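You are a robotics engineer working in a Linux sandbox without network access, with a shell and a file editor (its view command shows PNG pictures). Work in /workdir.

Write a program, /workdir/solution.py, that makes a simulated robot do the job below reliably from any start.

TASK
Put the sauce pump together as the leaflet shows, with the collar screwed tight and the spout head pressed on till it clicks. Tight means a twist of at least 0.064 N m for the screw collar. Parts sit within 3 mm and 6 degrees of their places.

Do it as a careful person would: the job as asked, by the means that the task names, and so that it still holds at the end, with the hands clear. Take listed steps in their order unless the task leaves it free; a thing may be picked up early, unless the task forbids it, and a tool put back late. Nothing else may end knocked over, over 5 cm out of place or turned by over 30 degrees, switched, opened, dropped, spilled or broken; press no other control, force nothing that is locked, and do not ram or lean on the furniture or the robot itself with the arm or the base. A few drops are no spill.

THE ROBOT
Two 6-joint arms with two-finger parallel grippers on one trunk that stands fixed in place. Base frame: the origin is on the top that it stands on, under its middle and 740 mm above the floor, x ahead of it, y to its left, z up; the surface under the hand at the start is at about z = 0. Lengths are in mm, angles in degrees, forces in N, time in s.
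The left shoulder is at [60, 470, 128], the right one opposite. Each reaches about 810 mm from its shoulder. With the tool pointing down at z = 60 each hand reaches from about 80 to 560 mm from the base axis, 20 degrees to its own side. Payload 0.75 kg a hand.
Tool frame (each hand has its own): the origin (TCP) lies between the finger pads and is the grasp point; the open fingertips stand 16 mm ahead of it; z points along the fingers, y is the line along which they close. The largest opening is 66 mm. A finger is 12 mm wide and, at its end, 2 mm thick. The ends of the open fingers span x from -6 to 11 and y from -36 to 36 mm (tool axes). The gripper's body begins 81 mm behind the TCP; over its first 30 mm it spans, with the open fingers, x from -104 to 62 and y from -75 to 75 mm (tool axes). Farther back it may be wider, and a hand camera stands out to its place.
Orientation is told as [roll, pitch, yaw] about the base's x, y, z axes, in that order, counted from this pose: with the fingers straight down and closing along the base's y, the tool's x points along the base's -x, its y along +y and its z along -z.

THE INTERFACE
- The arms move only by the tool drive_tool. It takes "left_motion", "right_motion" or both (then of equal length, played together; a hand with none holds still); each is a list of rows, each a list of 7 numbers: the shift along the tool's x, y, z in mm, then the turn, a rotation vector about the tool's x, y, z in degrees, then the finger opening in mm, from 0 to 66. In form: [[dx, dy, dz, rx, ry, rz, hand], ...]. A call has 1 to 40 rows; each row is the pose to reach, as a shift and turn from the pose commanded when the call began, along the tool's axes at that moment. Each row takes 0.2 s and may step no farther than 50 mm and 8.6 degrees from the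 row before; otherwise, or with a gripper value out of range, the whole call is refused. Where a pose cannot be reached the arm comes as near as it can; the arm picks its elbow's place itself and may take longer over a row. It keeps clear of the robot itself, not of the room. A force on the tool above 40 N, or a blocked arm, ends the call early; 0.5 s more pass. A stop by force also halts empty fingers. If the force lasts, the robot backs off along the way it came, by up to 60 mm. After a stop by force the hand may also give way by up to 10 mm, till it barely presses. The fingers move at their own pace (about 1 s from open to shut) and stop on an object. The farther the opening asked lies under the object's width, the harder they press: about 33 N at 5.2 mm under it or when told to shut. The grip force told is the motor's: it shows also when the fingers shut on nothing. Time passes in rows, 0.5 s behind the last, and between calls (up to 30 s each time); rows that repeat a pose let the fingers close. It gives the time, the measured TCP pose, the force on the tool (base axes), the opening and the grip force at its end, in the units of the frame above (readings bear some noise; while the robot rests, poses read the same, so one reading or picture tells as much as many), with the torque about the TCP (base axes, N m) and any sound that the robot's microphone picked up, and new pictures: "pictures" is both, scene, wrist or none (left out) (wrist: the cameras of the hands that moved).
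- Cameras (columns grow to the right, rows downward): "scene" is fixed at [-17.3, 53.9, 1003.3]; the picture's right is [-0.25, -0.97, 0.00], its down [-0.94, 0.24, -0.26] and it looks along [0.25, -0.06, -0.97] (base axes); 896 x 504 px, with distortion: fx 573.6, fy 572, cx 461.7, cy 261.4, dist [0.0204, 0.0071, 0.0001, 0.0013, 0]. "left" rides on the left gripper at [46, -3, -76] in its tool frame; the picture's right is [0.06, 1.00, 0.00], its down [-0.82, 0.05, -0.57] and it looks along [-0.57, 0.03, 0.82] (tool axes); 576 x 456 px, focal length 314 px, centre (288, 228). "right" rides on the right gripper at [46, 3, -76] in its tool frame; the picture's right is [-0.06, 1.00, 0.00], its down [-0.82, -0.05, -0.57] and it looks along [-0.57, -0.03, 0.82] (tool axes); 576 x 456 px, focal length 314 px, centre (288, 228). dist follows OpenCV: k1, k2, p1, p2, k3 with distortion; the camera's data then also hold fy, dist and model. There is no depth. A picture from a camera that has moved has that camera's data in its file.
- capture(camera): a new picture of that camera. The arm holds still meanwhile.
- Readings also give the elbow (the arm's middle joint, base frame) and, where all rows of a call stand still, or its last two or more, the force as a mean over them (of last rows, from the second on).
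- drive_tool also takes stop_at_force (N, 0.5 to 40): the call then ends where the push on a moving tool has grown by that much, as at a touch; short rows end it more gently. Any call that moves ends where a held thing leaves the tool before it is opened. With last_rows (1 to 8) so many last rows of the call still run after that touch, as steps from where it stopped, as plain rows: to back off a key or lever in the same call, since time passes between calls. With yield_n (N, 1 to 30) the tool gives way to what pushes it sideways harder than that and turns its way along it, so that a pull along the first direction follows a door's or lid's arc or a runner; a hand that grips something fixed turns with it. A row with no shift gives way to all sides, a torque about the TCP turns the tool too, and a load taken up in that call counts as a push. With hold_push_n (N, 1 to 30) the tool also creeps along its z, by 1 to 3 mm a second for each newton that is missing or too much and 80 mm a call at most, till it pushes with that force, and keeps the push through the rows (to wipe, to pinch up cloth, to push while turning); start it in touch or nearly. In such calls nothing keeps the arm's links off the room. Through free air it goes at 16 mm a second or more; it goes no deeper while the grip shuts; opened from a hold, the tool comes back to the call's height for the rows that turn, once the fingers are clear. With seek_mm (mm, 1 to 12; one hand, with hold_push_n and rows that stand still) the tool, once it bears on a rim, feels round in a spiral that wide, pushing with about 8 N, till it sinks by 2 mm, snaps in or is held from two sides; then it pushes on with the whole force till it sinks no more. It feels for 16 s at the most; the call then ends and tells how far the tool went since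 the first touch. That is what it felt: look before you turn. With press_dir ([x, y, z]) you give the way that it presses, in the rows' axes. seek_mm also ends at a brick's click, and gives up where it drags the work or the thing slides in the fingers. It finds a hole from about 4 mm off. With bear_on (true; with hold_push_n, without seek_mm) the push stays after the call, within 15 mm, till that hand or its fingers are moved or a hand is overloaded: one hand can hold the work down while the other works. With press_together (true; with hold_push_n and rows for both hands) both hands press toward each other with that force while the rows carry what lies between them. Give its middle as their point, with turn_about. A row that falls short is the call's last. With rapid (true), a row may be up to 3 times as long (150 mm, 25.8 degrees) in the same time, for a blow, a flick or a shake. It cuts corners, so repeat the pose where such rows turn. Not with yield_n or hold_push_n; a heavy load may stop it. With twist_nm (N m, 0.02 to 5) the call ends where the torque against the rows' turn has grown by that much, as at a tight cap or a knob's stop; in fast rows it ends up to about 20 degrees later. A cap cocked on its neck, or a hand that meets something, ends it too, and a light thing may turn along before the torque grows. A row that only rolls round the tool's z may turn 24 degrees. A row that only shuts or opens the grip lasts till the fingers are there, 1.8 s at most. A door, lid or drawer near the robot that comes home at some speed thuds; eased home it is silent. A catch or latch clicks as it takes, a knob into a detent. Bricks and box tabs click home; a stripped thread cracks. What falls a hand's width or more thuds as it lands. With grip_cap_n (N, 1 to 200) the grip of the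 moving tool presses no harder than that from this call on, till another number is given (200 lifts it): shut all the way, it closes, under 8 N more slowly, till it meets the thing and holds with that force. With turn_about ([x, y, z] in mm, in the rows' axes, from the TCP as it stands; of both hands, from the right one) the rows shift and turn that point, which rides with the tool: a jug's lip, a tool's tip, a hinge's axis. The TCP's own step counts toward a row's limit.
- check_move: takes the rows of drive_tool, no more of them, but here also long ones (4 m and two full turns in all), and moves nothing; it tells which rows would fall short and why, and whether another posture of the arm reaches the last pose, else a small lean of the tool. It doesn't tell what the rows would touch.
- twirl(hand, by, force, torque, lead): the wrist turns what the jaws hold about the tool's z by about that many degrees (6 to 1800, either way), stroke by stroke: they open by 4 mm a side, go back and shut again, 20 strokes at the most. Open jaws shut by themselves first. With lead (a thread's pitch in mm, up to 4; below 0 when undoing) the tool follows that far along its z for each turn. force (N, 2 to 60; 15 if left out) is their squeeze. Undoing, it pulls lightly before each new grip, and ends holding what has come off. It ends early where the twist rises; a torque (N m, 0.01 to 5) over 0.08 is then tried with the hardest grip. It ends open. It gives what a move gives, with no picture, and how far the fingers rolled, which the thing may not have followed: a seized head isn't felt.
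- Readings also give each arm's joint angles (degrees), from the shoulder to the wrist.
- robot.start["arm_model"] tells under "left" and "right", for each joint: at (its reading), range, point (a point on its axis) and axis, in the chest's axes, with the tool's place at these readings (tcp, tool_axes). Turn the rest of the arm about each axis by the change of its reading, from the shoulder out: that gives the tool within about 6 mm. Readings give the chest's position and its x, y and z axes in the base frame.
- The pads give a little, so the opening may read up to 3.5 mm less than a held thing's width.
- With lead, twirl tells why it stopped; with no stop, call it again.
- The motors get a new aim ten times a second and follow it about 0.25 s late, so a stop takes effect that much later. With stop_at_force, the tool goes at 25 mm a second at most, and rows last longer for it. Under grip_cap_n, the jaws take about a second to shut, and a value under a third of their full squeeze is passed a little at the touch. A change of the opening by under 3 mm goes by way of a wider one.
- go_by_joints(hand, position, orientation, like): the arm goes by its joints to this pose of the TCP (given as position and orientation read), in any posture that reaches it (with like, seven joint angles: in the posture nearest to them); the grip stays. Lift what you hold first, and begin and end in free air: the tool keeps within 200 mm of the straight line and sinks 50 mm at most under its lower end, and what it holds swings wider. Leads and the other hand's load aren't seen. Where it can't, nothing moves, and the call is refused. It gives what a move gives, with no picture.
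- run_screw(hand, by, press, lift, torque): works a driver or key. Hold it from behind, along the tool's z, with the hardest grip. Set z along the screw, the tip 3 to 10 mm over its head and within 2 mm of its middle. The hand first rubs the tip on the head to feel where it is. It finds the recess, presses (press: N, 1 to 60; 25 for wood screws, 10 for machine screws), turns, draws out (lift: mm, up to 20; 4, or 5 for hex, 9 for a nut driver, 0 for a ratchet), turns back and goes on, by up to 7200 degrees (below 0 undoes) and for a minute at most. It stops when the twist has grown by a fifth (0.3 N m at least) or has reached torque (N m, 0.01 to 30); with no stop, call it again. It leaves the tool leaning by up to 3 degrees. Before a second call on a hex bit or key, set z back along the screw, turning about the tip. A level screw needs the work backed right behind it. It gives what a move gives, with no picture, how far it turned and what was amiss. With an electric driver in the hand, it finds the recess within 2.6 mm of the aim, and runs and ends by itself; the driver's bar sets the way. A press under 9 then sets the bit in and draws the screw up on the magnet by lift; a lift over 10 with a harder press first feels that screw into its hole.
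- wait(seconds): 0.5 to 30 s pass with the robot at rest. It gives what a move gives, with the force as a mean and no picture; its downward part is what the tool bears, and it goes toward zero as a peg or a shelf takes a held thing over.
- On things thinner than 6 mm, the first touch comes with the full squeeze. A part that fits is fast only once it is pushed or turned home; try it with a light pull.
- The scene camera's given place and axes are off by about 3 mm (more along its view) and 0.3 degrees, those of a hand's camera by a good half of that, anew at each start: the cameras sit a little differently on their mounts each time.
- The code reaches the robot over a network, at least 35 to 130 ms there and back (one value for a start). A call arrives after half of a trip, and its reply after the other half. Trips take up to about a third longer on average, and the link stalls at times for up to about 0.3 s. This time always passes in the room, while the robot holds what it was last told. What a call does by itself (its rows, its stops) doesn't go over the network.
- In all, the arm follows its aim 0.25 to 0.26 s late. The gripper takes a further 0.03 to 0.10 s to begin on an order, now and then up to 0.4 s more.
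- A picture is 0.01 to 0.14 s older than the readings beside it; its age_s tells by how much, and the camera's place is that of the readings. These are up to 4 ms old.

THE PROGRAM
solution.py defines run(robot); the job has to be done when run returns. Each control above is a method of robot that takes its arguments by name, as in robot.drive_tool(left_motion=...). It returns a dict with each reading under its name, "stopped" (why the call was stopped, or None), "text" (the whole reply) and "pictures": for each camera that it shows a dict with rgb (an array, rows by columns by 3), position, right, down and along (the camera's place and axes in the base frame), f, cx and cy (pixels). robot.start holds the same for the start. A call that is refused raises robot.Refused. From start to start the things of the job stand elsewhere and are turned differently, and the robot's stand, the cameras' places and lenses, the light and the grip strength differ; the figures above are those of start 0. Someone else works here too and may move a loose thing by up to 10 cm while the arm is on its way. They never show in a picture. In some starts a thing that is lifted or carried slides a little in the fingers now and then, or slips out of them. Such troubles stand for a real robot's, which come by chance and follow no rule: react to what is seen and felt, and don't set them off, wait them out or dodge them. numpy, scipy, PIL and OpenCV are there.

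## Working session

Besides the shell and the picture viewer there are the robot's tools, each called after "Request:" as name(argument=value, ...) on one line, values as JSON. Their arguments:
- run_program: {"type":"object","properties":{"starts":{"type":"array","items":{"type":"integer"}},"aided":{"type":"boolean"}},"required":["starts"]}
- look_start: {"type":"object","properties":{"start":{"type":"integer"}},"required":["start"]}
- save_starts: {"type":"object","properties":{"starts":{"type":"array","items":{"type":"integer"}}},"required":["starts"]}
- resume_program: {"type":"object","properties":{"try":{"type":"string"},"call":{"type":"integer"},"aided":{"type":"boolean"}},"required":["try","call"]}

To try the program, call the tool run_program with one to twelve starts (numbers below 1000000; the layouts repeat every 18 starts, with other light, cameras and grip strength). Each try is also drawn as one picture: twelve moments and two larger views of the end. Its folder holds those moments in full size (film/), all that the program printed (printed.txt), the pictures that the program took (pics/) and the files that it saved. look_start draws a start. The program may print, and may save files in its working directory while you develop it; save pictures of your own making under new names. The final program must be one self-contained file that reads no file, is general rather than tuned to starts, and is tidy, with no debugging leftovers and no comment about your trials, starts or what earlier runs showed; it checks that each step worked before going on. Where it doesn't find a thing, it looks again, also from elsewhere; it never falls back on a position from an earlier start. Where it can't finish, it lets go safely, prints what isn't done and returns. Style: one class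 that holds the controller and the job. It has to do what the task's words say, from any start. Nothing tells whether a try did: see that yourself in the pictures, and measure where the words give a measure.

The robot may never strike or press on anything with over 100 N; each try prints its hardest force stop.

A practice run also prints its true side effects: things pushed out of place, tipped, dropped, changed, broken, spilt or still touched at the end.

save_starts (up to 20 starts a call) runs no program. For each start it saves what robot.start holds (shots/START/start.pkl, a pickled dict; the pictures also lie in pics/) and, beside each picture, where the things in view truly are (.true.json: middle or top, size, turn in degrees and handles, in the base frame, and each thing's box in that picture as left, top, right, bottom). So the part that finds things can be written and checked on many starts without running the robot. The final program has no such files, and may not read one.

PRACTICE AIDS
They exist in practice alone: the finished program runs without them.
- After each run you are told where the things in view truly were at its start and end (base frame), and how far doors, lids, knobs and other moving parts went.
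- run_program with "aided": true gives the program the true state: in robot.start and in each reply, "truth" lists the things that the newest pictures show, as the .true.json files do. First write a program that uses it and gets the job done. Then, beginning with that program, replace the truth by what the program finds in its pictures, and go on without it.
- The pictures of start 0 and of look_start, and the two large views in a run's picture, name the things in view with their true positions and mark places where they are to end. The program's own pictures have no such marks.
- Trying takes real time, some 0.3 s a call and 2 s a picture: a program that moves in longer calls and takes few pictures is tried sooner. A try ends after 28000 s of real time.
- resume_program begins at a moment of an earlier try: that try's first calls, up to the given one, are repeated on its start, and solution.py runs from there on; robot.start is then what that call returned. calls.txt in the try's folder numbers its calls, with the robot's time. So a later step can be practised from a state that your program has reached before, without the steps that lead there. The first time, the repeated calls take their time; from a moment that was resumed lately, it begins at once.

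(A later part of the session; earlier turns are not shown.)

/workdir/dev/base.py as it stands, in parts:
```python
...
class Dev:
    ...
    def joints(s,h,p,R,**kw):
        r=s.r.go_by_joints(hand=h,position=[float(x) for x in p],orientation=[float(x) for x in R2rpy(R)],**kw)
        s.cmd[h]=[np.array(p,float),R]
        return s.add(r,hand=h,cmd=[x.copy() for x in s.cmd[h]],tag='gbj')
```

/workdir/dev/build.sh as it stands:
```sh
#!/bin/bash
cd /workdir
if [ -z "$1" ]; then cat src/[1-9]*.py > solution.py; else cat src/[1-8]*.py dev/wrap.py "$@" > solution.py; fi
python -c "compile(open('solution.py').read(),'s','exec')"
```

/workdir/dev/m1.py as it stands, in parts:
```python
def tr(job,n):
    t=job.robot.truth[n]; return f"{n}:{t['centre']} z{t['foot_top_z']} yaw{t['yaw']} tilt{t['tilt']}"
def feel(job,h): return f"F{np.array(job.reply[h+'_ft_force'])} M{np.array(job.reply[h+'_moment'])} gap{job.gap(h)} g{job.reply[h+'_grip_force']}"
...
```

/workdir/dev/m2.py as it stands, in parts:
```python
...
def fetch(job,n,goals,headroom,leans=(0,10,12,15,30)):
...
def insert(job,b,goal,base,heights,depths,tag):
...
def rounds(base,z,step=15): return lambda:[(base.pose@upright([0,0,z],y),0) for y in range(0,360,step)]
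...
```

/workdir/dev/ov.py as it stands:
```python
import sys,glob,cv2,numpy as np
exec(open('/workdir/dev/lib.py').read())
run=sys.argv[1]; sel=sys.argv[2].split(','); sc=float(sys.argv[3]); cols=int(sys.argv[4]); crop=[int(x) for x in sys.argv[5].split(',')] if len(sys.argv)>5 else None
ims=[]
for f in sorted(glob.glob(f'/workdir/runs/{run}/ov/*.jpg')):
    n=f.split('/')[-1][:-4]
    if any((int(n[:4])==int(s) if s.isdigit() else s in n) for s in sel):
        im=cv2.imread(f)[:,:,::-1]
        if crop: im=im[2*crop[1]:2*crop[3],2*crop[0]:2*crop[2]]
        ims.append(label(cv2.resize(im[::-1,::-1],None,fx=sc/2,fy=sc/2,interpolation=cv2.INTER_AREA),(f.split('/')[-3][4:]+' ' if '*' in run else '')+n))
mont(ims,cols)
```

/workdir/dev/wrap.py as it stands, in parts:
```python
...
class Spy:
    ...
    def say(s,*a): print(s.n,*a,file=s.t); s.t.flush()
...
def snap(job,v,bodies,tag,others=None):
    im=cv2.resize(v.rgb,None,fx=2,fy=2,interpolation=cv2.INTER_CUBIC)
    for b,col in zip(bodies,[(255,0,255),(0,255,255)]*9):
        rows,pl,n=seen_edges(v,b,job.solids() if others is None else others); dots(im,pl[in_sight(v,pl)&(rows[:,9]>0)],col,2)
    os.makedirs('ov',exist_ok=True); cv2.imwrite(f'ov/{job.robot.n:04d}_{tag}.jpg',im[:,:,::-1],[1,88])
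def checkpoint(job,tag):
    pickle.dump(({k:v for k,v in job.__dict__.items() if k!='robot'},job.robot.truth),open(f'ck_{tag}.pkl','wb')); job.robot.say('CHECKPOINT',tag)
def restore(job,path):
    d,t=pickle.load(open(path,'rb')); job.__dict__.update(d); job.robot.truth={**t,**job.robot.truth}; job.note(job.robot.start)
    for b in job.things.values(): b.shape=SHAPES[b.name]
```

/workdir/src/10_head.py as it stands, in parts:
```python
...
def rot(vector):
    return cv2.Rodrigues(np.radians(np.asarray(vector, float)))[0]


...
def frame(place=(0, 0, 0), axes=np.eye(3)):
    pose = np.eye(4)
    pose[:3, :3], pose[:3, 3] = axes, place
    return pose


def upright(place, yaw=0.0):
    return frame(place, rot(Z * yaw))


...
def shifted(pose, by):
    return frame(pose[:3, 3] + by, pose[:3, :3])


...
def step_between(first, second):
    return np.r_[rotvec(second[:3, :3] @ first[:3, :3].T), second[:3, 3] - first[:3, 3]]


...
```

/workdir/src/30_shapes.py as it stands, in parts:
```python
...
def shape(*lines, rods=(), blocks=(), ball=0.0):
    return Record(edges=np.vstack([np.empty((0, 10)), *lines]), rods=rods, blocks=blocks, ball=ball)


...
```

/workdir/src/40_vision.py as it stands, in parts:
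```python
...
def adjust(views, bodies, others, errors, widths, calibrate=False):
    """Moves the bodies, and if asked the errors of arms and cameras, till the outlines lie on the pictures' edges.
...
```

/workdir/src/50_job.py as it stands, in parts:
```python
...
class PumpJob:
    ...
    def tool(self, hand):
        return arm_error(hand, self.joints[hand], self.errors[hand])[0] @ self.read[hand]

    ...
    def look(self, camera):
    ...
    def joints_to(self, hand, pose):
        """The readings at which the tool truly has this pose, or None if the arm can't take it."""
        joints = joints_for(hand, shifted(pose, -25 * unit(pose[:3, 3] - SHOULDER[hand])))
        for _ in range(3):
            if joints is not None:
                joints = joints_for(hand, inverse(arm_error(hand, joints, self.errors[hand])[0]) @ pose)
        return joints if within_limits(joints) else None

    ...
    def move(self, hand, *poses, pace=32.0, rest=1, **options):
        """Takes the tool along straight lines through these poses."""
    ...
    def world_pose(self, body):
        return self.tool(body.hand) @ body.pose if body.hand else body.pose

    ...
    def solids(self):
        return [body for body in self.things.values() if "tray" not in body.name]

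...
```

Request:
run_program(starts=[1,4,7,16], aided=true)

```text
start 1: the program ran to its end; ended at 139 s after 70 calls; force stops 0; side effects: none; picture: runs/012_start1/film.png
truly, at the start (base frame, mm): sauce jar middle [185.0, 103.0, 43.0], turned -94.0 degrees; pump lid middle [226.0, 318.0, 19.0], turned -21.0 degrees; pump barrel middle [74.0, -273.0, 51.0], turned -108.0 degrees; valve ball middle [135.0, -38.0, 18.0], turned -109.0 degrees; pump spring middle [171.0, -252.0, 18.0], turned -98.0 degrees; plunger middle [304.0, 103.0, 43.0], turned 149.0 degrees; screw collar middle [232.0, -160.0, 13.0], turned 75.0 degrees; spout head middle [320.0, -173.0, 17.0], turned -63.0 degrees; teal t-shirt middle [282.0, 583.0, 44.0], its own corners (two of the hem, then the upper outer ends) [[188.0, 575.0, 3.0], [292.0, 601.0, 2.0], [201.0, 454.0, 12.0], [213.0, 642.0, 1.0]], the middle of its top edge [392.0, 551.0, 5.0], 12% lying open; green lid tray middle [200.0, 320.0, 5.0], turned -90.0 degrees; sauce pump leaflet middle [505.0, 121.0, 133.0], turned -89.0 degrees; glass cloth middle [478.0, -256.0, 27.0], its own corners [[440.0, -300.0, 1.0], [448.0, -386.0, 6.0], [512.0, -285.0, 1.0], [422.0, -140.0, 11.0]], 17% lying open; green parts tray middle [200.0, -120.0, 8.0], turned -90.0 degrees
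truly, at the end (base frame, mm): sauce jar middle [185.0, 103.0, 43.0], turned -94.0 degrees; pump lid middle [185.0, 103.0, 92.0], turned -94.0 degrees; pump barrel middle [74.0, -273.0, 51.0], turned -108.0 degrees; valve ball middle [135.0, -38.0, 18.0], turned -109.0 degrees; pump spring middle [171.0, -252.0, 18.0], turned -98.0 degrees; plunger middle [304.0, 103.0, 43.0], turned 149.0 degrees; screw collar middle [232.0, -160.0, 13.0], turned 75.0 degrees; spout head middle [320.0, -173.0, 17.0], turned -63.0 degrees; green parts tray middle [200.0, -120.0, 8.0], turned -90.0 degrees; teal t-shirt middle [282.0, 583.0, 44.0], its own corners (two of the hem, then the upper outer ends) [[188.0, 575.0, 3.0], [292.0, 601.0, 2.0], [201.0, 454.0, 12.0], [213.0, 642.0, 1.0]], the middle of its top edge [392.0, 551.0, 5.0], 12% lying open; green lid tray middle [200.0, 320.0, 5.0], turned -90.0 degrees; glass cloth middle [478.0, -256.0, 27.0], its own corners [[440.0, -300.0, 1.0], [448.0, -386.0, 6.0], [512.0, -285.0, 1.0], [422.0, -140.0, 11.0]], 17% lying open; sauce pump leaflet middle [505.0, 121.0, 133.0], turned -89.0 degrees
ke(job,n,['right'],lambda:[(upright(p,y),c) for p,c in spots for y in range(0,360,30)],30)
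  File "solution.py", line 1005, in take
    v=job.look(h); snap(job,v,[b],'held_'+n); inhand(job,h,b,v,'held')
                                              ~~~~~~^^^^^^^^^^^^^^^^^^
  File "solution.py", line 985, in inhand
    if job.gap(h)<b.width-6: raise Lost(f'{b.name} slipped out at {tag} {tr(job,b.name)}')
                             ^^^^^^^^^^^^^^^^^^^^^^^^^^^^^^^^^^^^^^^^^^^^^^^^^^^^^^^^^^^^^
<run_path>.Lost: barrel slipped out at held barrel:[74.0, -273.0, 51.0] z[0.0, 102.0] yaw-108.0 tilt0

start 4: the program ran to its end; ended at 389 s after 208 calls; force stops 0; side effects: none; picture: runs/012_start4/film.png
truly, at the start (base frame, mm): sauce jar middle [315.0, 164.0, 43.0], turned -180.0 degrees; pump lid middle [269.0, 340.0, 19.0], turned 2.0 degrees; pump barrel middle [385.0, 40.0, 51.0], turned -68.0 degrees; valve ball middle [441.0, 11.0, 8.0], turned 176.0 degrees; pump spring middle [70.0, -73.0, 18.0], turned -112.0 degrees; plunger middle [485.0, -207.0, 43.0], turned -73.0 degrees; screw collar middle [290.0, 69.0, 9.0], turned -177.0 degrees; spout head middle [86.0, -227.0, 17.0], turned -5.0 degrees; green parts tray middle [300.0, -120.0, 8.0], turned -90.0 degrees; green lid tray middle [269.0, 340.0, 5.0], turned -88.0 degrees; sauce pump leaflet middle [600.0, 100.0, 133.0], turned -90.0 degrees; glass cloth middle [578.0, -256.0, 27.0], its own corners [[540.0, -300.0, 1.0], [548.0, -385.0, 6.0], [612.0, -285.0, 1.0], [522.0, -140.0, 11.0]], 17% lying open; teal t-shirt middle [381.0, 583.0, 44.0], its own corners (two of the hem, then the upper outer ends) [[288.0, 575.0, 3.0], [392.0, 601.0, 2.0], [301.0, 454.0, 12.0], [313.0, 642.0, 1.0]], the middle of its top edge [492.0, 551.0, 5.0], 12% lying open
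truly, at the end (base frame, mm): sauce jar middle [315.0, 164.0, 43.0], turned -180.0 degrees; pump lid middle [316.0, 163.0, 92.0], turned 0.0 degrees; pump barrel middle [317.0, 162.0, 75.0], turned 0.0 degrees; valve ball middle [197.0, 223.0, 8.0], turned -124.0 degrees; plunger middle [317.0, 162.0, 131.0], turned 45.0 degrees; screw collar middle [290.0, 69.0, 9.0], turned -177.0 degrees; spout head middle [86.0, -227.0, 17.0], turned -5.0 degrees; green lid tray middle [269.0, 340.0, 5.0], turned -88.0 degrees; sauce pump leaflet middle [600.0, 100.0, 133.0], turned -90.0 degrees; detergent capsule middle [121.0, -722.0, 296.0], turned 180.0 degrees; green parts tray middle [300.0, -120.0, 8.0], turned -90.0 degrees; box of nitrile gloves middle [480.0, -800.0, 241.0], turned 90.0 degrees; glass cloth middle [578.0, -256.0, 27.0], its own corners [[540.0, -300.0, 1.0], [548.0, -385.0, 6.0], [612.0, -285.0, 1.0], [522.0, -140.0, 11.0]], 17% lying open; detergent capsule middle [-33.0, -722.0, 296.0], turned -179.0 degrees

start 7: the program ran to its end; ended at 188 s after 97 calls; force stops 0; side effects: sp barrel is still touched; picture: runs/012_start7/film.png
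truly, at the start (base frame, mm): sauce jar middle [274.0, 117.0, 43.0], turned 88.0 degrees; pump lid middle [320.0, 327.0, 19.0], turned -4.0 degrees; pump barrel middle [127.0, -217.0, 51.0], turned -83.0 degrees; valve ball middle [376.0, 200.0, 8.0], turned -116.0 degrees; pump spring middle [280.0, -273.0, 18.0], turned 48.0 degrees; plunger middle [424.0, 115.0, 43.0], turned -136.0 degrees; screw collar middle [303.0, -64.0, 13.0], turned -86.0 degrees; spout head middle [400.0, -270.0, 17.0], turned 80.0 degrees; green parts tray middle [300.0, -120.0, 8.0], turned -90.0 degrees; sauce pump leaflet middle [614.0, 105.0, 133.0], turned -90.0 degrees; glass cloth middle [578.0, -256.0, 27.0], its own corners [[540.0, -300.0, 1.0], [548.0, -385.0, 6.0], [612.0, -285.0, 1.0], [522.0, -140.0, 11.0]], 17% lying open; green lid tray middle [320.0, 327.0, 5.0], turned -94.0 degrees
truly, at the end (base frame, mm): sauce jar middle [274.0, 117.0, 43.0], turned 88.0 degrees; pump lid middle [275.0, 117.0, 92.0], turned -92.0 degrees; pump barrel middle [89.0, 40.0, 84.0], turned -60.0 degrees; valve ball middle [376.0, 200.0, 8.0], turned -116.0 degrees; pump spring middle [280.0, -273.0, 18.0], turned 48.0 degrees; plunger middle [424.0, 115.0, 43.0], turned -136.0 degrees; screw collar middle [303.0, -64.0, 13.0], turned -86.0 degrees; spout head middle [400.0, -270.0, 17.0], turned 80.0 degrees; green parts tray middle [300.0, -120.0, 8.0], turned -90.0 degrees; green lid tray middle [320.0, 327.0, 5.0], turned -94.0 degrees; box of nitrile gloves middle [480.0, -800.0, 241.0], turned 90.0 degrees; glass cloth middle [578.0, -256.0, 27.0], its own corners [[540.0, -300.0, 1.0], [548.0, -385.0, 6.0], [612.0, -285.0, 1.0], [522.0, -140.0, 11.0]], 17% lying open
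^^^^^^^^^^^^^^^
  File "solution.py", line 691, in drive
    reply = self.note(self.robot.drive_tool(**{hand + "_motion": rows}, pictures="none", **options))
                      ~~~~~~~~~~~~~~~~~~~~~^^^^^^^^^^^^^^^^^^^^^^^^^^^^^^^^^^^^^^^^^^^^^^^^^^^^^^^^
  File "solution.py", line 904, in call
    r=f(**kw); s.n+=1; s.put(name,kw,r); return r
           ~~~~~~~~~~~~^^
Refused: row 5 steps farther than a row can; nothing moved

start 16: the program ran to its end; ended at 256 s after 130 calls; force stops 3, the hardest at 40 N; side effects: none; picture: runs/012_start16/film.png
truly, at the start (base frame, mm): sauce jar middle [281.0, 119.0, 43.0], turned -91.0 degrees; pump lid middle [290.0, 325.0, 19.0], turned -4.0 degrees; pump barrel middle [465.0, -226.0, 51.0], turned 3.0 degrees; valve ball middle [201.0, -104.0, 12.0], turned 99.0 degrees; pump spring middle [387.0, 178.0, 18.0], turned -79.0 degrees; plunger middle [449.0, -31.0, 43.0], turned 68.0 degrees; screw collar middle [104.0, -146.0, 9.0], turned 16.0 degrees; spout head middle [408.0, 49.0, 17.0], turned -60.0 degrees; green parts tray middle [300.0, -120.0, 8.0], turned -90.0 degrees; green lid tray middle [290.0, 325.0, 5.0], turned -94.0 degrees; sauce pump leaflet middle [600.0, 100.0, 133.0], turned -90.0 degrees; glass cloth middle [578.0, -256.0, 27.0], its own corners [[540.0, -300.0, 1.0], [548.0, -385.0, 6.0], [612.0, -285.0, 1.0], [522.0, -140.0, 11.0]], 17% lying open
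truly, at the end (base frame, mm): sauce jar middle [281.0, 119.0, 43.0], turned -91.0 degrees; pump lid middle [281.0, 118.0, 92.0], turned -91.0 degrees; pump barrel middle [284.0, 115.0, 91.0], turned 75.0 degrees; valve ball middle [201.0, -104.0, 12.0], turned 99.0 degrees; pump spring middle [387.0, 178.0, 18.0], turned -79.0 degrees; plunger middle [449.0, -31.0, 43.0], turned 68.0 degrees; screw collar middle [104.0, -146.0, 9.0], turned 16.0 degrees; spout head middle [408.0, 49.0, 17.0], turned -60.0 degrees; teal t-shirt middle [382.0, 583.0, 44.0], its own corners (two of the hem, then the upper outer ends) [[288.0, 575.0, 3.0], [392.0, 601.0, 2.0], [301.0, 454.0, 12.0], [313.0, 642.0, 1.0]], the middle of its top edge [492.0, 551.0, 5.0], 12% lying open; green lid tray middle [290.0, 325.0, 5.0], turned -94.0 degrees; detergent capsule middle [121.0, -722.0, 296.0], turned 180.0 degrees; box of nitrile gloves middle [480.0, -800.0, 241.0], turned 90.0 degrees; glass cloth middle [578.0, -256.0, 27.0], its own corners [[540.0, -300.0, 1.0], [548.0, -385.0, 6.0], [612.0, -285.0, 1.0], [522.0, -140.0, 11.0]], 17% lying open; green parts tray middle [300.0, -120.0, 8.0], turned -90.0 degrees; detergent capsule middle [-33.0, -722.0, 296.0], turned -179.0 degrees
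 line 975, in run
    try: f(job)
         ~^^^^^
  File "solution.py", line 1056, in run
    do_drop(job,'ball',102,(25,10),(3,),26); do_drop(job,'spring',85,(45,25),(15,8,0),34); do_drop(job,'plunger',60,(70,50),(38,25,10,0,-10),30)
    ~~~~~~~^^^^^^^^^^^^^^^^^^^^^^^^^^^^^^^^
  File "solution.py", line 1051, in do_drop
    P=fetch(job,n,rounds(base,z),heights[0]); insert(job,b,P.goal,base,heights,depths,n); let(job,b,op,30)
  File "solution.py", line 1023, in fetch
    setdown(job,b,P.goal); job.park('right')
                  ^^^^^^
AttributeError: 'NoneType' object has no attribute 'goal'
```

```bash
cd /workdir; c(){ sed -E 's/ doubt \[[^]]*\]//; s/ +/ /g; s/\[ /[/g; s/\.0([],])/\1/g' | cut -c1-210; }; echo == 1; grep -v '^ ' runs/012_start1/dev.txt | tail -9 | c; echo == 7; grep -v '^ ' runs/012_start7/dev.txt | tail -9 | c; echo == 16;  grep -v '^ ' runs/012_start16/dev.txt | tail -32 | c
```

```text
== 1
67 >> drive_tool hardest press of base, trunk or arm so far: 46 N | stops so far: 4
67 shut [-4.72 0.59 5.92 -20.35 -1.37 -26.94] F[-1. -0.7 -2.3] M[-0.05 -0.05 0. ] gap0.0 g16.7
67 grip [23.69 15.12 130.25]
68 >> drive_tool hardest press of base, trunk or arm so far: 46 N | stops so far: 4
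69 >> drive_tool hardest press of base, trunk or arm so far: 46 N | stops so far: 4
70 >> drive_tool hardest press of base, trunk or arm so far: 46 N | stops so far: 4
70 Traceback (most recent call last):
<run_path>.Lost: barrel slipped out at held barrel:[74, -273, 51] z[0, 102] yaw-108.0 tilt0

== 7
90 near_barrel barrel moved [-0.06 0. 0.1 0.01 -0.18 0.43] match 0.53 seen 236 at [87.63 40.4 2.35]
90 barrel:[89, 40, 51] z[0, 102] yaw-60.0 tilt0
93 shut [-0.07 0.32 -0.03 0.21 1.6 0.08] F[-0.5 -4.1 8.9] M[0.29 0.07 -0.02] gap31.4 g32.9
93 grip [5.08 -0.36 104.43]
96 held inhand barrel [0.15 -0.63 0. -1.43 -0.35 -1.47] match 0.46 seen 71 at [3.64 -0.72 102.96] world [87.81 39.99 36.2 ] barrel:[89, 40, 84] z[32, 135] yaw-60.0 tilt1
96 yaw belief -59.858290132235794
96 Traceback (most recent call last):
Refused: row 5 steps farther than a row can; nothing moved

== 16
111 base lid [0.06 -0.07 -0.08 -0.03 0.35 0.06] match 0.70 seen 109 [280.55 119.2 77.99] [0.21 0.23 0.16 0.51 0.51 0.54] lid:[281, 119, 92] z[77, 106] yaw-91.0 tilt0
114 barrel90 inhand barrel [0.17 0.32 0.02 0.46 -0.26 0.11] match 0.53 seen 75 at [-2.4 0.08 104.16] world [280.02 119.88 114.08] barrel:[279, 122, 161] z[108, 215] yaw88.0 tilt4
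114 base lid [-0.21 -0.04 -0.02 -0.2 -0.01 0.03] match 0.67 seen 107 [280.35 119.18 78.02] [0.2 0.23 0.15 0.5 0.5 0.5 ] lid:[281, 119, 92] z[77, 106] yaw-91.0 tilt0
116 settled [0.03 0.07 -0.06 0.12 0.1 -0.12]
117 lower 70 [1.54 1.06 -0.02 -1.16 2.31 -10.04] F[4.1 -7.1 14.4] M[0.32 0. -0.04] gap31.7 g21.5 barrel:[280, 120, 156] z[101, 210] yaw86.0 tilt7
118 >> drive_tool stops so far: 1, the hardest at 40 N | stopped in row 7 (left hand): the force on the tool passed its limit at 40 N (the readings are from after the stop); the commanded pose is now the measur
118 lower 40 [4.39 2.92 0.5 -3.26 7.87 -39.31] F[0.6 0.4 1.1] M[-0.03 -0.16 -0.03] gap31.7 g20.7 barrel:[282, 116, 154] z[98, 211] yaw85.0 tilt11
119 >> drive_tool stops so far: 2, the hardest at 40 N | stopped in row 10 (left hand): the force on the tool passed its limit at 40 N (the readings are from after the stop); the commanded pose is now the measu
119 lower 20 [7.01 4.17 0.7 -4.63 13. -57.64] F[-1.7 3.8 -1.4] M[-0.14 -0.16 0. ] gap31.7 g21.6 barrel:[282, 113, 152] z[95, 210] yaw84.0 tilt15
120 >> drive_tool stops so far: 3, the hardest at 40 N | stopped in row 11 (left hand): the force on the tool passed its limit at 40 N (the readings are from after the stop); the commanded pose is now the measu
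120 lower 12 [8.57 5.08 0.51 -6.91 17.56 -63.29] F[0.3 -1.1 1.9] M[0.07 -0.07 -0.03] gap31.7 g20.8 barrel:[283, 110, 150] z[92, 209] yaw84.0 tilt19
121 >> drive_tool stops so far: 3, the hardest at 40 N
121 lower 4 [1.33 0.82 -0.32 -1.98 1.68 -12.69] F[1.9 -1.5 19.6] M[0.25 -0.04 0. ] gap30.7 g20.5 barrel:[284, 115, 91] z[39, 142] yaw75.0 tilt1
122 >> drive_tool stops so far: 3, the hardest at 40 N
122 lower 0 [1.47 0.78 -0.32 -2.08 1.6 -15.59] F[-0.6 -1.4 21.6] M[0.34 -0.05 0.03] gap30.7 g20.9 barrel:[284, 115, 91] z[39, 142] yaw74.0 tilt1
123 >> drive_tool stops so far: 3, the hardest at 40 N
123 lower -4 [1.85 1.12 -0.31 -2.08 1.61 -19.38] F[0.2 -0.6 26.8] M[0.35 -0.03 0.01] gap30.7 g21.3 barrel:[284, 115, 91] z[39, 142] yaw74.0 tilt1
124 >> drive_tool stops so far: 3, the hardest at 40 N
124 lid:[281, 118, 92] z[77, 106] yaw-91.0 tilt0
125 >> drive_tool stops so far: 3, the hardest at 40 N
126 >> drive_tool stops so far: 3, the hardest at 40 N
127 >> drive_tool stops so far: 3, the hardest at 40 N
128 >> drive_tool stops so far: 3, the hardest at 40 N
129 >> drive_tool stops so far: 3, the hardest at 40 N
129 barrel_in barrel moved [0.01 -0.03 -0. -0.97 0.97 -0.28] match 0.20 seen 100 at [279.68 119.92 24.64]
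129 barrel:[284, 115, 91] z[40, 142] yaw75.0 tilt0
129 CHECKPOINT barrel
130 >> drive_tool stops so far: 3, the hardest at 40 N
130 spots [(array([90., -30., 0.]), np.float64(0.0)), (array([90., 10., 0.]), np.float64(0.0)), (array([110., 40., 0.]), np.float64(0.0)), (array([120., -10., 0.]), np.float64(0.0))]
130 Traceback (most recent call last):
AttributeError: 'NoneType' object has no attribute 'goal'
```

```bash
cd /workdir; c(){ sed -E 's/ doubt \[[^]]*\]//; s/ +/ /g; s/\[ /[/g; s/\.0([],])/\1/g; s/ M\[[^]]*\]//' | cut -c1-200; }; awk '$1>=50' runs/012_start4/dev.txt | grep -v -E 'hover_|near_|grip \[|shut' | c | head -90
```

```text
52 settled [0.28 0.02 -0.23 0.15 0.97 -0.98]
53 lower 4 [-0.03 0.21 -0.01 0.37 0.1 -0.66] F[0.6 -0.4 0.7] gap49.6 g32.9 lid:[315, 164, 96] z[81, 111] yaw0.0 tilt0
54 lower 0 [-0.03 0.21 -0.01 0.09 0.31 -1.45] F[0.1 -0.7 1.4] gap49.6 g32.9 lid:[316, 164, 93] z[77, 108] yaw0.0 tilt0
55 lower -4 [0.06 0.31 0.09 -0.09 0.42 -4.57] F[1.8 -1.9 11.2] gap49.6 g32.9 lid:[315, 164, 92] z[77, 106] yaw0.0 tilt0
56 jar:[315, 164, 43] z[0, 85] yaw-180.0 tilt0
61 lid_on lid moved [0.07 0.17 -0.02 0.1 -0.44 0.42] match 0.71 seen 180 at [317.56 162.84 77.49]
61 lid:[315, 164, 92] z[77, 106] yaw0.0 tilt0
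61 CHECKPOINT lid
61 plan barrel left cost 0.8 open 53 [52.57 41.74 49.8 0.04 90.29 -27.21] t 0.1
68 barrel:[385, 40, 51] z[0, 102] yaw-68.0 tilt0
74 held inhand barrel [0.21 -0.14 0. -0.33 -0.49 -0.5 ] match 0.50 seen 79 at [3.53 0.04 105.27] world [384.29 37.35 35.16] barrel:[383, 39, 85] z[34, 137] yaw-69.0 tilt0
74 yaw belief -68.25877883676449
78 barrel105 inhand barrel [0.01 0.09 0. 0.1 -0.08 0.13] match 0.57 seen 79 at [3.63 -0.04 105.4 ] world [317.23 162.97 130.05] barrel:[315, 163, 179] z[128, 230] yaw0.0 tilt0
78 base lid [0.04 0.1 0.05 0.12 0.77 0.07] match 0.63 seen 108 [317.68 163.61 77.57] [0.23 0.25 0.22 0.52 0.52 0.54] lid:[315, 164, 92] z[77, 106] yaw0.0 tilt0
80 barrel90 inhand barrel [0.09 0.06 0. 0.04 -0.13 0.04] match 0.56 seen 79 at [3.67 -0.16 105.44] world [316.97 163.69 115.39] barrel:[315, 164, 165] z[113, 216] yaw0.0 tilt0
80 base lid [0.01 -0.04 -0.01 -0.01 -0.24 -0.01] match 0.66 seen 110 [317.67 163.37 77.56] [0.22 0.21 0.22 0.5 0.51 0.5 ] lid:[315, 164, 92] z[77, 106] yaw0.0 tilt0
82 settled [0.11 0.12 0.01 -0.01 -0.1 0.14]
83 lower 70 [-0. 0.03 0.03 -0.01 0.38 0.17] F[0.4 -0.9 1. ] gap30.4 g32.9 barrel:[315, 164, 144] z[93, 195] yaw0.0 tilt0
84 lower 40 [-0. 0.03 0.06 0.51 0.55 -0.23] F[0.8 -0.7 1.2] gap30.4 g33.0 barrel:[315, 164, 114] z[63, 165] yaw0.0 tilt0
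85 lower 20 [-0. 0.03 0.08 0.71 0.3 -1.02] F[0.1 -0.8 2.2] gap30.4 g33.3 barrel:[315, 164, 95] z[44, 146] yaw0.0 tilt0
86 lower 12 [-0. 0.03 0.09 0.86 0.22 -0.93] F[1. -1. 0.9] gap30.4 g33.3 barrel:[315, 164, 87] z[35, 138] yaw0.0 tilt0
87 lower 4 [-0. 0.02 0.09 0.58 0.45 -0.41] F[0.8 -0.1 1.9] gap30.4 g33.1 barrel:[315, 164, 78] z[27, 130] yaw0.0 tilt0
88 lower 0 [0.1 0. 0.09 0.68 0.46 -1.42] F[0.6 -0.3 7.6] gap30.4 g33.1 barrel:[315, 164, 75] z[24, 126] yaw0.0 tilt0
89 lower -4 [0.26 0.28 0.09 0.3 0.86 -5.36] F[0.3 -1. 13.7] gap30.4 g32.6 barrel:[316, 163, 75] z[24, 126] yaw0.0 tilt0
90 lid:[316, 164, 92] z[77, 106] yaw0.0 tilt0
95 barrel_in barrel moved [0.03 -0.14 -0.01 0.22 -0.13 1.26] match 0.66 seen 114 at [317.61 162.75 25.76]
95 barrel:[316, 163, 75] z[24, 126] yaw0.0 tilt0
95 CHECKPOINT barrel
95 plan ball left cost 2.4 open 38 [51.22 47.1 57.65 -5.12 62.82 22.44] t 0.3
100 ball:[441, 11, 8] z[0, 16] yaw176.0 tilt0
109 held inhand ball [-0.29 5.3 0.06 -1.98 -1.21 4.42] match 0.38 seen 21 at [5.74 -1.18 23.54] world [443.04 6.68 24.5 ] ball:[440, 12, 38] z[30, 46] yaw176.0 tilt1
113 ball25 inhand ball [-0.11 3.67 -0.1 -2.83 -0.62 12.01] match 0.40 seen 21 at [2.91 -1.8 35.54] world [321.77 157.33 141.54] ball:[313, 168, 163] z[154, 171] yaw166.0 tilt5
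113 base barrel [-0.13 -0.11 -0. -0.03 -0.3 0.77] match 0.64 seen 105 [317.59 162.45 26.53] [0.24 0.24 2. 0.6 0.6 0.45] barrel:[316, 163, 75] z[24, 126] yaw0.0 tilt0
115 ball10 inhand ball [-0.01 1.64 -0.09 -2.94 -0.09 4.85] match 0.41 seen 21 at [-0.03 -1.89 40.39] world [320.81 158.69 135.42] ball:[307, 174, 158] z[149, 168] yaw166.0 tilt9
115 base barrel [0.02 0.1 0. -0.08 -0.16 -0.05] match 0.63 seen 100 [317.51 162.29 26.48] [0.24 0.24 2. 0.6 0.6 0.46] barrel:[316, 163, 75] z[24, 126] yaw0.0 tilt0
116 settled [-0.04 0.26 -0.09 0.21 0.15 -0.19]
117 lower 3 [-0.1 0.19 0.02 0.63 0.41 -0.09] F[0.1 -0.2 2.7] gap14.0 g33.3 ball:[303, 178, 154] z[144, 164] yaw166.0 tilt10
118 barrel:[316, 163, 75] z[24, 126] yaw0.0 tilt0
120 >> drive_tool heard: thud
123 ball:[197, 223, 8] z[-2, 18] yaw-124.0 tilt161 spring:[70, -73, 18] z[0, 36] yaw-112.0 tilt0 barrel:[316, 163, 75] z[24, 126] yaw0.0 tilt0
123 CHECKPOINT ball
123 plan spring left cost 0.2 open 46.6 [88.21 44.84 57.46 0.27 79.62 9.42] t 0.1
129 spring:[70, -73, 18] z[0, 36] yaw-112.0 tilt0
135 held inhand spring [-0.28 -2.99 -0.03 -2.5 -0.2 -0.22] match 0.35 seen 45 at [2.13 -0.24 35.96] world [69.77 -75.49 32.38] spring:[69, -73, 50] z[32, 68] yaw-112.0 tilt1
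139 spring45 inhand spring [0.2 2.01 0.01 1.83 0.6 -0.56] match 0.40 seen 44 at [3.96 0.36 35.4 ] world [317.42 164.9 156.97] spring:[316, 165, 174] z[155, 193] yaw-90.0 tilt3
139 base barrel [-0.21 -0.17 0.01 0.42 0.19 -0.31] match 0.65 seen 76 [317.93 162.49 26.17] [0.26 0.25 2. 0.61 0.62 0.6 ] barrel:[316, 163, 75] z[24, 126] yaw0.0 tilt0
141 spring25 inhand spring [-0.36 2.55 0.01 2.29 0.38 -1.68] match 0.39 seen 44 at [6.25 0.74 33.73] world [316.89 165.08 138.02] spring:[315, 164, 154] z[135, 172] yaw-91.0 tilt1
141 base barrel [-0.02 -0.01 0. 0.15 -0.42 -0.28] match 0.61 seen 75 [318.08 162.06 25.89] [0.25 0.24 2. 0.59 0.6 0.55] barrel:[316, 163, 75] z[24, 126] yaw0.0 tilt0
142 settled [0.24 -0.01 -0.28 -0.18 -0.4 -0.89]
143 lower 15 [0.23 -0.01 -0.17 -0.06 0.02 -2.19] F[0.2 -1.5 8.1] gap23.2 g33.0 spring:[316, 162, 144] z[125, 162] yaw-90.0 tilt2
144 lower 8 [0.77 0.45 -0.57 -0.15 -0.45 -8.7 ] F[-1.3 2.7 14.8] gap23.2 g32.8 spring:[316, 162, 143] z[124, 162] yaw-91.0 tilt4
145 lower 0 [0.69 0.39 -0.66 0.37 -1.68 -12.48] F[-4.6 6.4 20. ] gap23.2 g33.3 spring:[316, 164, 141] z[120, 162] yaw-94.0 tilt13
146 barrel:[316, 163, 75] z[24, 127] yaw-1.0 tilt1
151 spring:[317, 164, 70] z[52, 88] yaw-84.0 tilt0 spring:[317, 164, 70] z[52, 88] yaw-84.0 tilt0 barrel:[317, 162, 75] z[24, 126] yaw0.0 tilt0
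151 CHECKPOINT spring
152 spots [(array([90., -40., 0.]), np.float64(0.0)), (array([90., 0., 0.]), np.float64(0.0)), (array([90., 40., 0.]), np.float64(0.0)), (array([120., -20., 0.]), np.float64(0.0))]
152 plan plunger right cost 0.4 open 33.6 [32.32 32.91 71.06 -1.34 76.58 15.66] t 0.2
158 plunger:[485, -207, 43] z[0, 86] yaw-73.0 tilt0
165 held inhand plunger [0.25 -0.46 0. -0.4 -0.14 0.71] match 0.61 seen 75 at [3.13 -0.36 78.51] world [485.83 -207.43 34. ] plunger:[484, -206, 76] z[32, 119] yaw-73.0 tilt1
168 set inhand plunger [0.06 -0.25 0. 0.09 0.06 -0.62] match 0.64 seen 76 at [3.22 -0.31 77.89] world [92.43 -1.21 13.97] plunger:[90, -1, 56] z[13, 100] yaw0.0 tilt1
170 touch [-0.29 0.89 -0.15 -0.82 -1.13 -0.57] F[0.1 4.5 13.4] gap10.4 g32.9
175 down_plunger plunger moved [-0.09 0.11 0. -0.66 -0.54 0.71] match 0.64 seen 107 at [91.34 1.03 0.71]
175 plunger:[90, 1, 43] z[0, 86] yaw1.0 tilt0
176 plan plunger left cost 0.2 open 33.6 [85.51 26.8 81.27 0.37 73.84 -16.06] t 0.1
182 plunger:[90, 1, 43] z[0, 86] yaw1.0 tilt0
188 held inhand plunger [0.24 -0.65 0.01 -0.22 -0.02 -1.37] match 0.59 seen 77 at [3.78 -0.1 75.33] world [89.68 0.67 37.24] plunger:[89, 1, 76] z[33, 120] yaw1.0 tilt1
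193 plunger70 inhand plunger [0.18 0.6 0. -0.14 0. 1.43] match 0.57 seen 77 at [3.65 -0.1 76.77] world [317.58 161.82 155.09] plunger:[315, 163, 197] z[154, 240] yaw45.0 tilt0
193 base barrel [0.01 -0.08 0.02 0.95 -0.67 0.14] match 0.64 seen 80 [319.03 161.4 26.03] [0.26 0.27 2. 0.65 0.65 0.7 ] barrel:[317, 162, 75] z[24, 126] yaw0.0 tilt0
196 plunger50 inhand plunger [-0.17 -0.38 -0. 0.13 0.1 -1.06] match 0.60 seen 78 at [3.78 0. 75.71] world [318.85 161.12 137.61] plunger:[316, 162, 178] z[135, 221] yaw46.0 tilt1
196 base barrel [-0.02 -0.03 0. 0.36 -0.09 0.02] match 0.62 seen 84 [319.38 161.31 26.05] [0.26 0.26 2. 0.63 0.63 0.63] barrel:[317, 162, 75] z[24, 126] yaw0.0 tilt0
197 settled [0.29 -0.03 -0.1 0.1 -0.2 -0.72]
198 lower 38 [0.29 -0.03 -0.09 -0.26 0.45 -0.52] F[-0.2 -0.2 2.9] gap10.4 g33.0 plunger:[317, 161, 165] z[122, 208] yaw46.0 tilt0
199 lower 25 [0.29 -0.02 -0.08 -0.09 0.68 -1.13] F[0.2 -0.1 3.2] gap10.4 g33.4 plunger:[317, 161, 153] z[110, 196] yaw45.0 tilt0
200 lower 10 [0.29 -0.03 -0.07 -0.12 0.63 -1.24] F[-0.1 -0.5 2.7] gap10.4 g32.3 plunger:[317, 161, 138] z[95, 181] yaw45.0 tilt0
201 lower 0 [0.54 0.14 -0.06 -0.39 1.15 -4.37] F[1.2 -1.1 14.2] gap10.4 g33.0 plunger:[317, 161, 131] z[88, 174] yaw45.0 tilt0
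202 lower -10 [1.69 1.12 -0.05 -0.57 1.82 -14.34] F[-0.8 0.8 24.4] gap10.4 g32.9 plunger:[318, 161, 131] z[88, 174] yaw45.0 tilt1
203 barrel:[317, 162, 75] z[24, 126] yaw0.0 tilt0
208 plunger:[317, 162, 131] z[88, 174] yaw45.0 tilt0 spring:[317, 163, 70] z[52, 88] yaw-84.0 tilt0 barrel:[317, 162, 75] z[24, 126] yaw0.0 tilt0
208 CHECKPOINT plunger
```

```bash
cd /workdir; grep -E '^(5[0-9]|6[0-6]) ' runs/012_start1/dev.txt | cut -c1-260 | head -8; grep -E 'plan|inhand' runs/012_start16/dev.txt | tail -6 | cut -c1-220; python dev/ov.py 012_start16 111,114 1.4 2 160,40,420,300; cp view/a.png view/b.png; python dev/ov.py 012_start4 80,109,115,141,196,151 1.4 6 160,40,420,300; python - <<'E'
import cv2,numpy as np
a=cv2.imread('/workdir/view/a.png'); b=cv2.imread('/workdir/view/b.png'); w=b.shape[1]//2
t=[a[:,i*w:(i+1)*w] for i in range(6)]+[b[:,:w],b[:,w:]]
cv2.imwrite('/workdir/view/a.png',np.vstack([np.hstack(t[:4]),np.hstack(t[4:])]))
E
```

```text
50 lower 4 [-0.14  0.19  0.04  0.42 -0.15 -0.34] F[0.5 0.1 0.7] M[0.08 0.08 0.01] gap49.6 g23.9 lid:[185.0, 104.0, 95.0] z[80.0, 110.0] yaw-94.0 tilt0
51 lower 0 [-0.14  0.18  0.05  0.25 -0.13 -1.06] F[ 0.  -0.2  5. ] M[ 0.19  0.41 -0.06] gap49.6 g23.7 lid:[185.0, 104.0, 92.0] z[77.0, 107.0] yaw-94.0 tilt0
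52 lower -4 [ 0.07  0.27  0.26  0.35  0.65 -4.43] F[-0.8  1.6 13.3] M[ 0.41  0.35 -0.03] gap49.6 g23.9 lid:[185.0, 103.0, 92.0] z[77.0, 106.0] yaw-94.0 tilt0
53 jar:[185.0, 103.0, 43.0] z[0.0, 85.0] yaw-94.0 tilt0
58 lid_on lid moved [ 0.13 -0.04 -0.23 -0.01 -0.56  0.54] match 0.70 seen 180 doubt [0.15 0.18 0.15 0.45 0.45 0.41] at [182.75 102.83  77.45]
58 lid:[185.0, 103.0, 92.0] z[77.0, 106.0] yaw-94.0 tilt0
58 CHECKPOINT lid
59 spots [(array([310.,  10.,   0.]), np.float64(2.5910496916644696)), (array([360.,   0.,   0.]), np.float64(2.8389382918684003)), (array([270.,   0.,   0.]), np.float64(4.099351473354793)), (array([400.,   0.,   0.]), np.float64(4.339080032728468))]
78 held inhand barrel [ 0.27 -0.62  0.01 -1.49  0.27  3.66] match 0.45 seen 79 at [  1.57  -0.74 107.66] world [ 463.91 -226.08   29.21] barrel:[463.0, -226.0, 82.0] z[31.0, 133.0] yaw2.0 tilt1
82 set inhand barrel [-0.11 -0.13 -0.    0.36  0.26 -3.58] match 0.51 seen 76 at [  1.93  -0.48 104.08] world [111.25  38.9   16.94] barrel:[111.0, 39.0, 68.0] z[16.0, 119.0] yaw60.0 tilt1
90 plan barrel left cost 0.3 open 53 [83.03 19.15 88.85  0.18 72.89 -5.21] t 0.1
105 held inhand barrel [-0.02 -4.78  0.   -7.14 -0.1  -2.68] match 0.56 seen 72 at [ -3.08   0.53 103.8 ] world [109.07  32.6   39.18] barrel:[110.0, 39.0, 86.0] z[35.0, 137.0] yaw59.0 tilt0
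111 barrel105 inhand barrel [ 0.13  0.17  0.02  0.22 -0.2   0.26] match 0.53 seen 73 at [ -2.86   0.34 104.06] world [280.89 118.2  128.76] barrel:[280.0, 121.0, 176.0] z[123.0, 229.0] yaw88.0 tilt5
114 barrel90 inhand barrel [ 0.17  0.32  0.02  0.46 -0.26  0.11] match 0.53 seen 75 at [ -2.4    0.08 104.16] world [280.02 119.88 114.08] barrel:[279.0, 122.0, 161.0] z[108.0, 215.0] yaw88.0 tilt4
```

View /workdir/view/a.png

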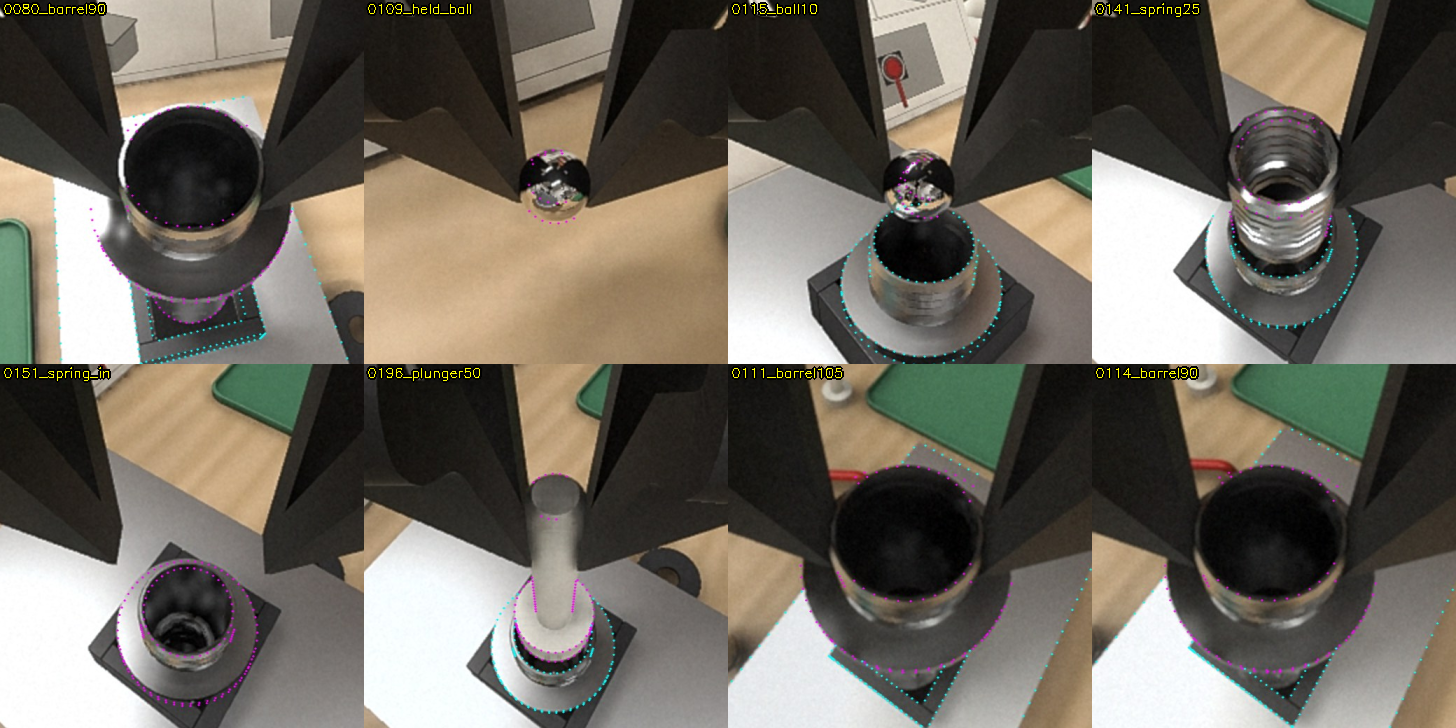

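```bash
cd /workdir; grep -E '^(59|6[0-6]) ' runs/012_start1/dev.txt | cut -c1-330 | sed -n 2,7p; cat > dev/x4.py <<'E'
@safe
def run(job):
    restore(job,'/workdir/runs/012_start4/ck_plunger.pkl'); T=job.things; say=job.robot.say; h='left'
    T['ball'].pose=upright([197,223,0])
    base,b=T['barrel'],T['collar']
    global inhand
    def inhand(job,h,b,v,tag):
        b.guess=b.pose; b.spread=np.array([.3,.5,.3,.7,.3,2.]); old=b.pose
        adjust([v],[b],job.solids(),job.errors,(3,2,1.5,1,1))
        job.robot.say(tag,'inhand',b.name,step_between(old,b.pose),'match %.2f seen %.0f'%(b.match,b.seen),'at',b.pose[:3,3],'world',job.world_pose(b)[:3,3],tr(job,b.name))
    P=fetch(job,'collar',rounds(base,102),65); say('goal joints',job.joints_to(h,P.goal@P.grasp))
    g=insert(job,b,P.goal,T['plunger'],(70,56),(44,30,15,5,2,0,-3,-6),'collar'); job.g=[g(0)]; checkpoint(job,'collar_on')
    # turn clockwise seen from above
    t0=g(-6); c=job.world_pose(b)[:3,3]; q0=job.joints[h][5]
    for a in range(20,161,20):
        pose=frame(c,rot(Z*-a))@frame(-c)@shifted(t0,-Z*a/120)
        if job.joints_to(h,pose) is None: break
        ok=job.move(h,pose,pace=12,rest=1); t=job.tool(h)
        say('turn',a,step_between(t,pose),feel(job,h),tr(job,'collar'),tr(job,'jar')[-20:])
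    v=job.look(h); snap(job,v,[base],'turned'); checkpoint(job,'turned')
E
dev/build.sh dev/m1.py dev/m2.py dev/x4.py
```

```text
59 plan barrel right cost 3.3 open 53 [ 87.15 -24.17 138.44  -1.93  64.81  11.04] t 0.8
60   >> drive_tool the right upper arm leant on something, up to 46 N | hardest press of base, trunk or arm so far: 45 N | stops so far: 1 | stopped in row 16 (right hand): the arm was blocked (upper arm on something outside); the commanded pose is now the measured one
61   >> drive_tool hardest press of base, trunk or arm so far: 45 N | stops so far: 1
62   >> drive_tool hardest press of base, trunk or arm so far: 45 N | stops so far: 1
62 hover_barrel barrel moved [ 0.04 -0.02  0.   -2.49 -1.3   0.44] match 0.66 seen 120 doubt [0.09 0.1  3.   0.48 0.48 0.47] at [  71.51 -274.3     0.44]
63   >> drive_tool the right upper arm leant on something, up to 46 N | hardest press of base, trunk or arm so far: 46 N | stops so far: 2 | stopped in row 4 (right hand): the arm was blocked (upper arm on something outside); the commanded pose is now the measured one
```

Request:
resume_program(try="012_start4", call=208, aided=true)

```text
start 4: the program ran to its end; ended at 392 s after 1 calls; force stops 0; side effects: none; picture: runs/013_start4/film.png
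truly, at the start (base frame, mm): sauce jar middle [315.0, 164.0, 43.0], turned -180.0 degrees; pump lid middle [269.0, 340.0, 19.0], turned 2.0 degrees; pump barrel middle [385.0, 40.0, 51.0], turned -68.0 degrees; valve ball middle [441.0, 11.0, 8.0], turned 176.0 degrees; pump spring middle [70.0, -73.0, 18.0], turned -112.0 degrees; plunger middle [485.0, -207.0, 43.0], turned -73.0 degrees; screw collar middle [290.0, 69.0, 9.0], turned -177.0 degrees; spout head middle [86.0, -227.0, 17.0], turned -5.0 degrees; green parts tray middle [300.0, -120.0, 8.0], turned -90.0 degrees; green lid tray middle [269.0, 340.0, 5.0], turned -88.0 degrees; sauce pump leaflet middle [600.0, 100.0, 133.0], turned -90.0 degrees; glass cloth middle [578.0, -256.0, 27.0], its own corners [[540.0, -300.0, 1.0], [548.0, -385.0, 6.0], [612.0, -285.0, 1.0], [522.0, -140.0, 11.0]], 17% lying open; teal t-shirt middle [381.0, 583.0, 44.0], its own corners (two of the hem, then the upper outer ends) [[288.0, 575.0, 3.0], [392.0, 601.0, 2.0], [301.0, 454.0, 12.0], [313.0, 642.0, 1.0]], the middle of its top edge [492.0, 551.0, 5.0], 12% lying open
truly, at the end (base frame, mm): sauce jar middle [315.0, 164.0, 43.0], turned -180.0 degrees; pump lid middle [316.0, 163.0, 92.0], turned 0.0 degrees; pump barrel middle [317.0, 162.0, 75.0], turned 0.0 degrees; plunger middle [317.0, 162.0, 131.0], turned 45.0 degrees; screw collar middle [290.0, 69.0, 9.0], turned -177.0 degrees; spout head middle [86.0, -227.0, 17.0], turned -5.0 degrees; teal t-shirt middle [381.0, 583.0, 44.0], its own corners (two of the hem, then the upper outer ends) [[288.0, 575.0, 3.0], [392.0, 601.0, 2.0], [301.0, 454.0, 12.0], [313.0, 642.0, 1.0]], the middle of its top edge [492.0, 551.0, 5.0], 12% lying open;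 green lid tray middle [269.0, 340.0, 5.0], turned -88.0 degrees; detergent capsule middle [121.0, -722.0, 296.0], turned 180.0 degrees; box of nitrile gloves middle [480.0, -800.0, 241.0], turned 90.0 degrees; glass cloth middle [578.0, -256.0, 27.0], its own corners [[540.0, -300.0, 1.0], [548.0, -385.0, 6.0], [612.0, -285.0, 1.0], [522.0, -140.0, 11.0]], 17% lying open; green parts tray middle [300.0, -120.0, 8.0], turned -90.0 degrees; detergent capsule middle [-33.0, -722.0, 296.0], turned -179.0 degrees
Traceback (most recent call last):
  File "solution.py", line 975, in run
    try: f(job)
         ~^^^^^
  File "solution.py", line 1063, in run
    P=fetch(job,'collar',rounds(base,102),65); say('goal joints',job.joints_to(h,P.goal@P.grasp))
  File "solution.py", line 1023, in fetch
    setdown(job,b,P.goal); job.park('right')
                  ^^^^^^
AttributeError: 'NoneType' object has no attribute 'goal'
```

```bash
cd /workdir; cat > dev/c.sh <<'E'
sed -E 's/ doubt \[[^]]*\]//; s/ +/ /g; s/\[ /[/g; s/\.0([],])/\1/g' | cut -c1-${1:-230}
E
cat runs/013*/dev.txt | grep -v -E 'hover_|near_|grip \[' | bash dev/c.sh
```

```text
1 spots [(array([90., -40., 0.]), np.float64(0.0)), (array([90., 0., 0.]), np.float64(0.0)), (array([90., 40., 0.]), np.float64(0.0)), (array([120., -20., 0.]), np.float64(0.0))]
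1 Traceback (most recent call last):
 File "solution.py", line 975, in run
 try: f(job)
 ~^^^^^
 File "solution.py", line 1063, in run
 P=fetch(job,'collar',rounds(base,102),65); say('goal joints',job.joints_to(h,P.goal@P.grasp))
 File "solution.py", line 1023, in fetch
 setdown(job,b,P.goal); job.park('right')
 ^^^^^^
AttributeError: 'NoneType' object has no attribute 'goal'
```

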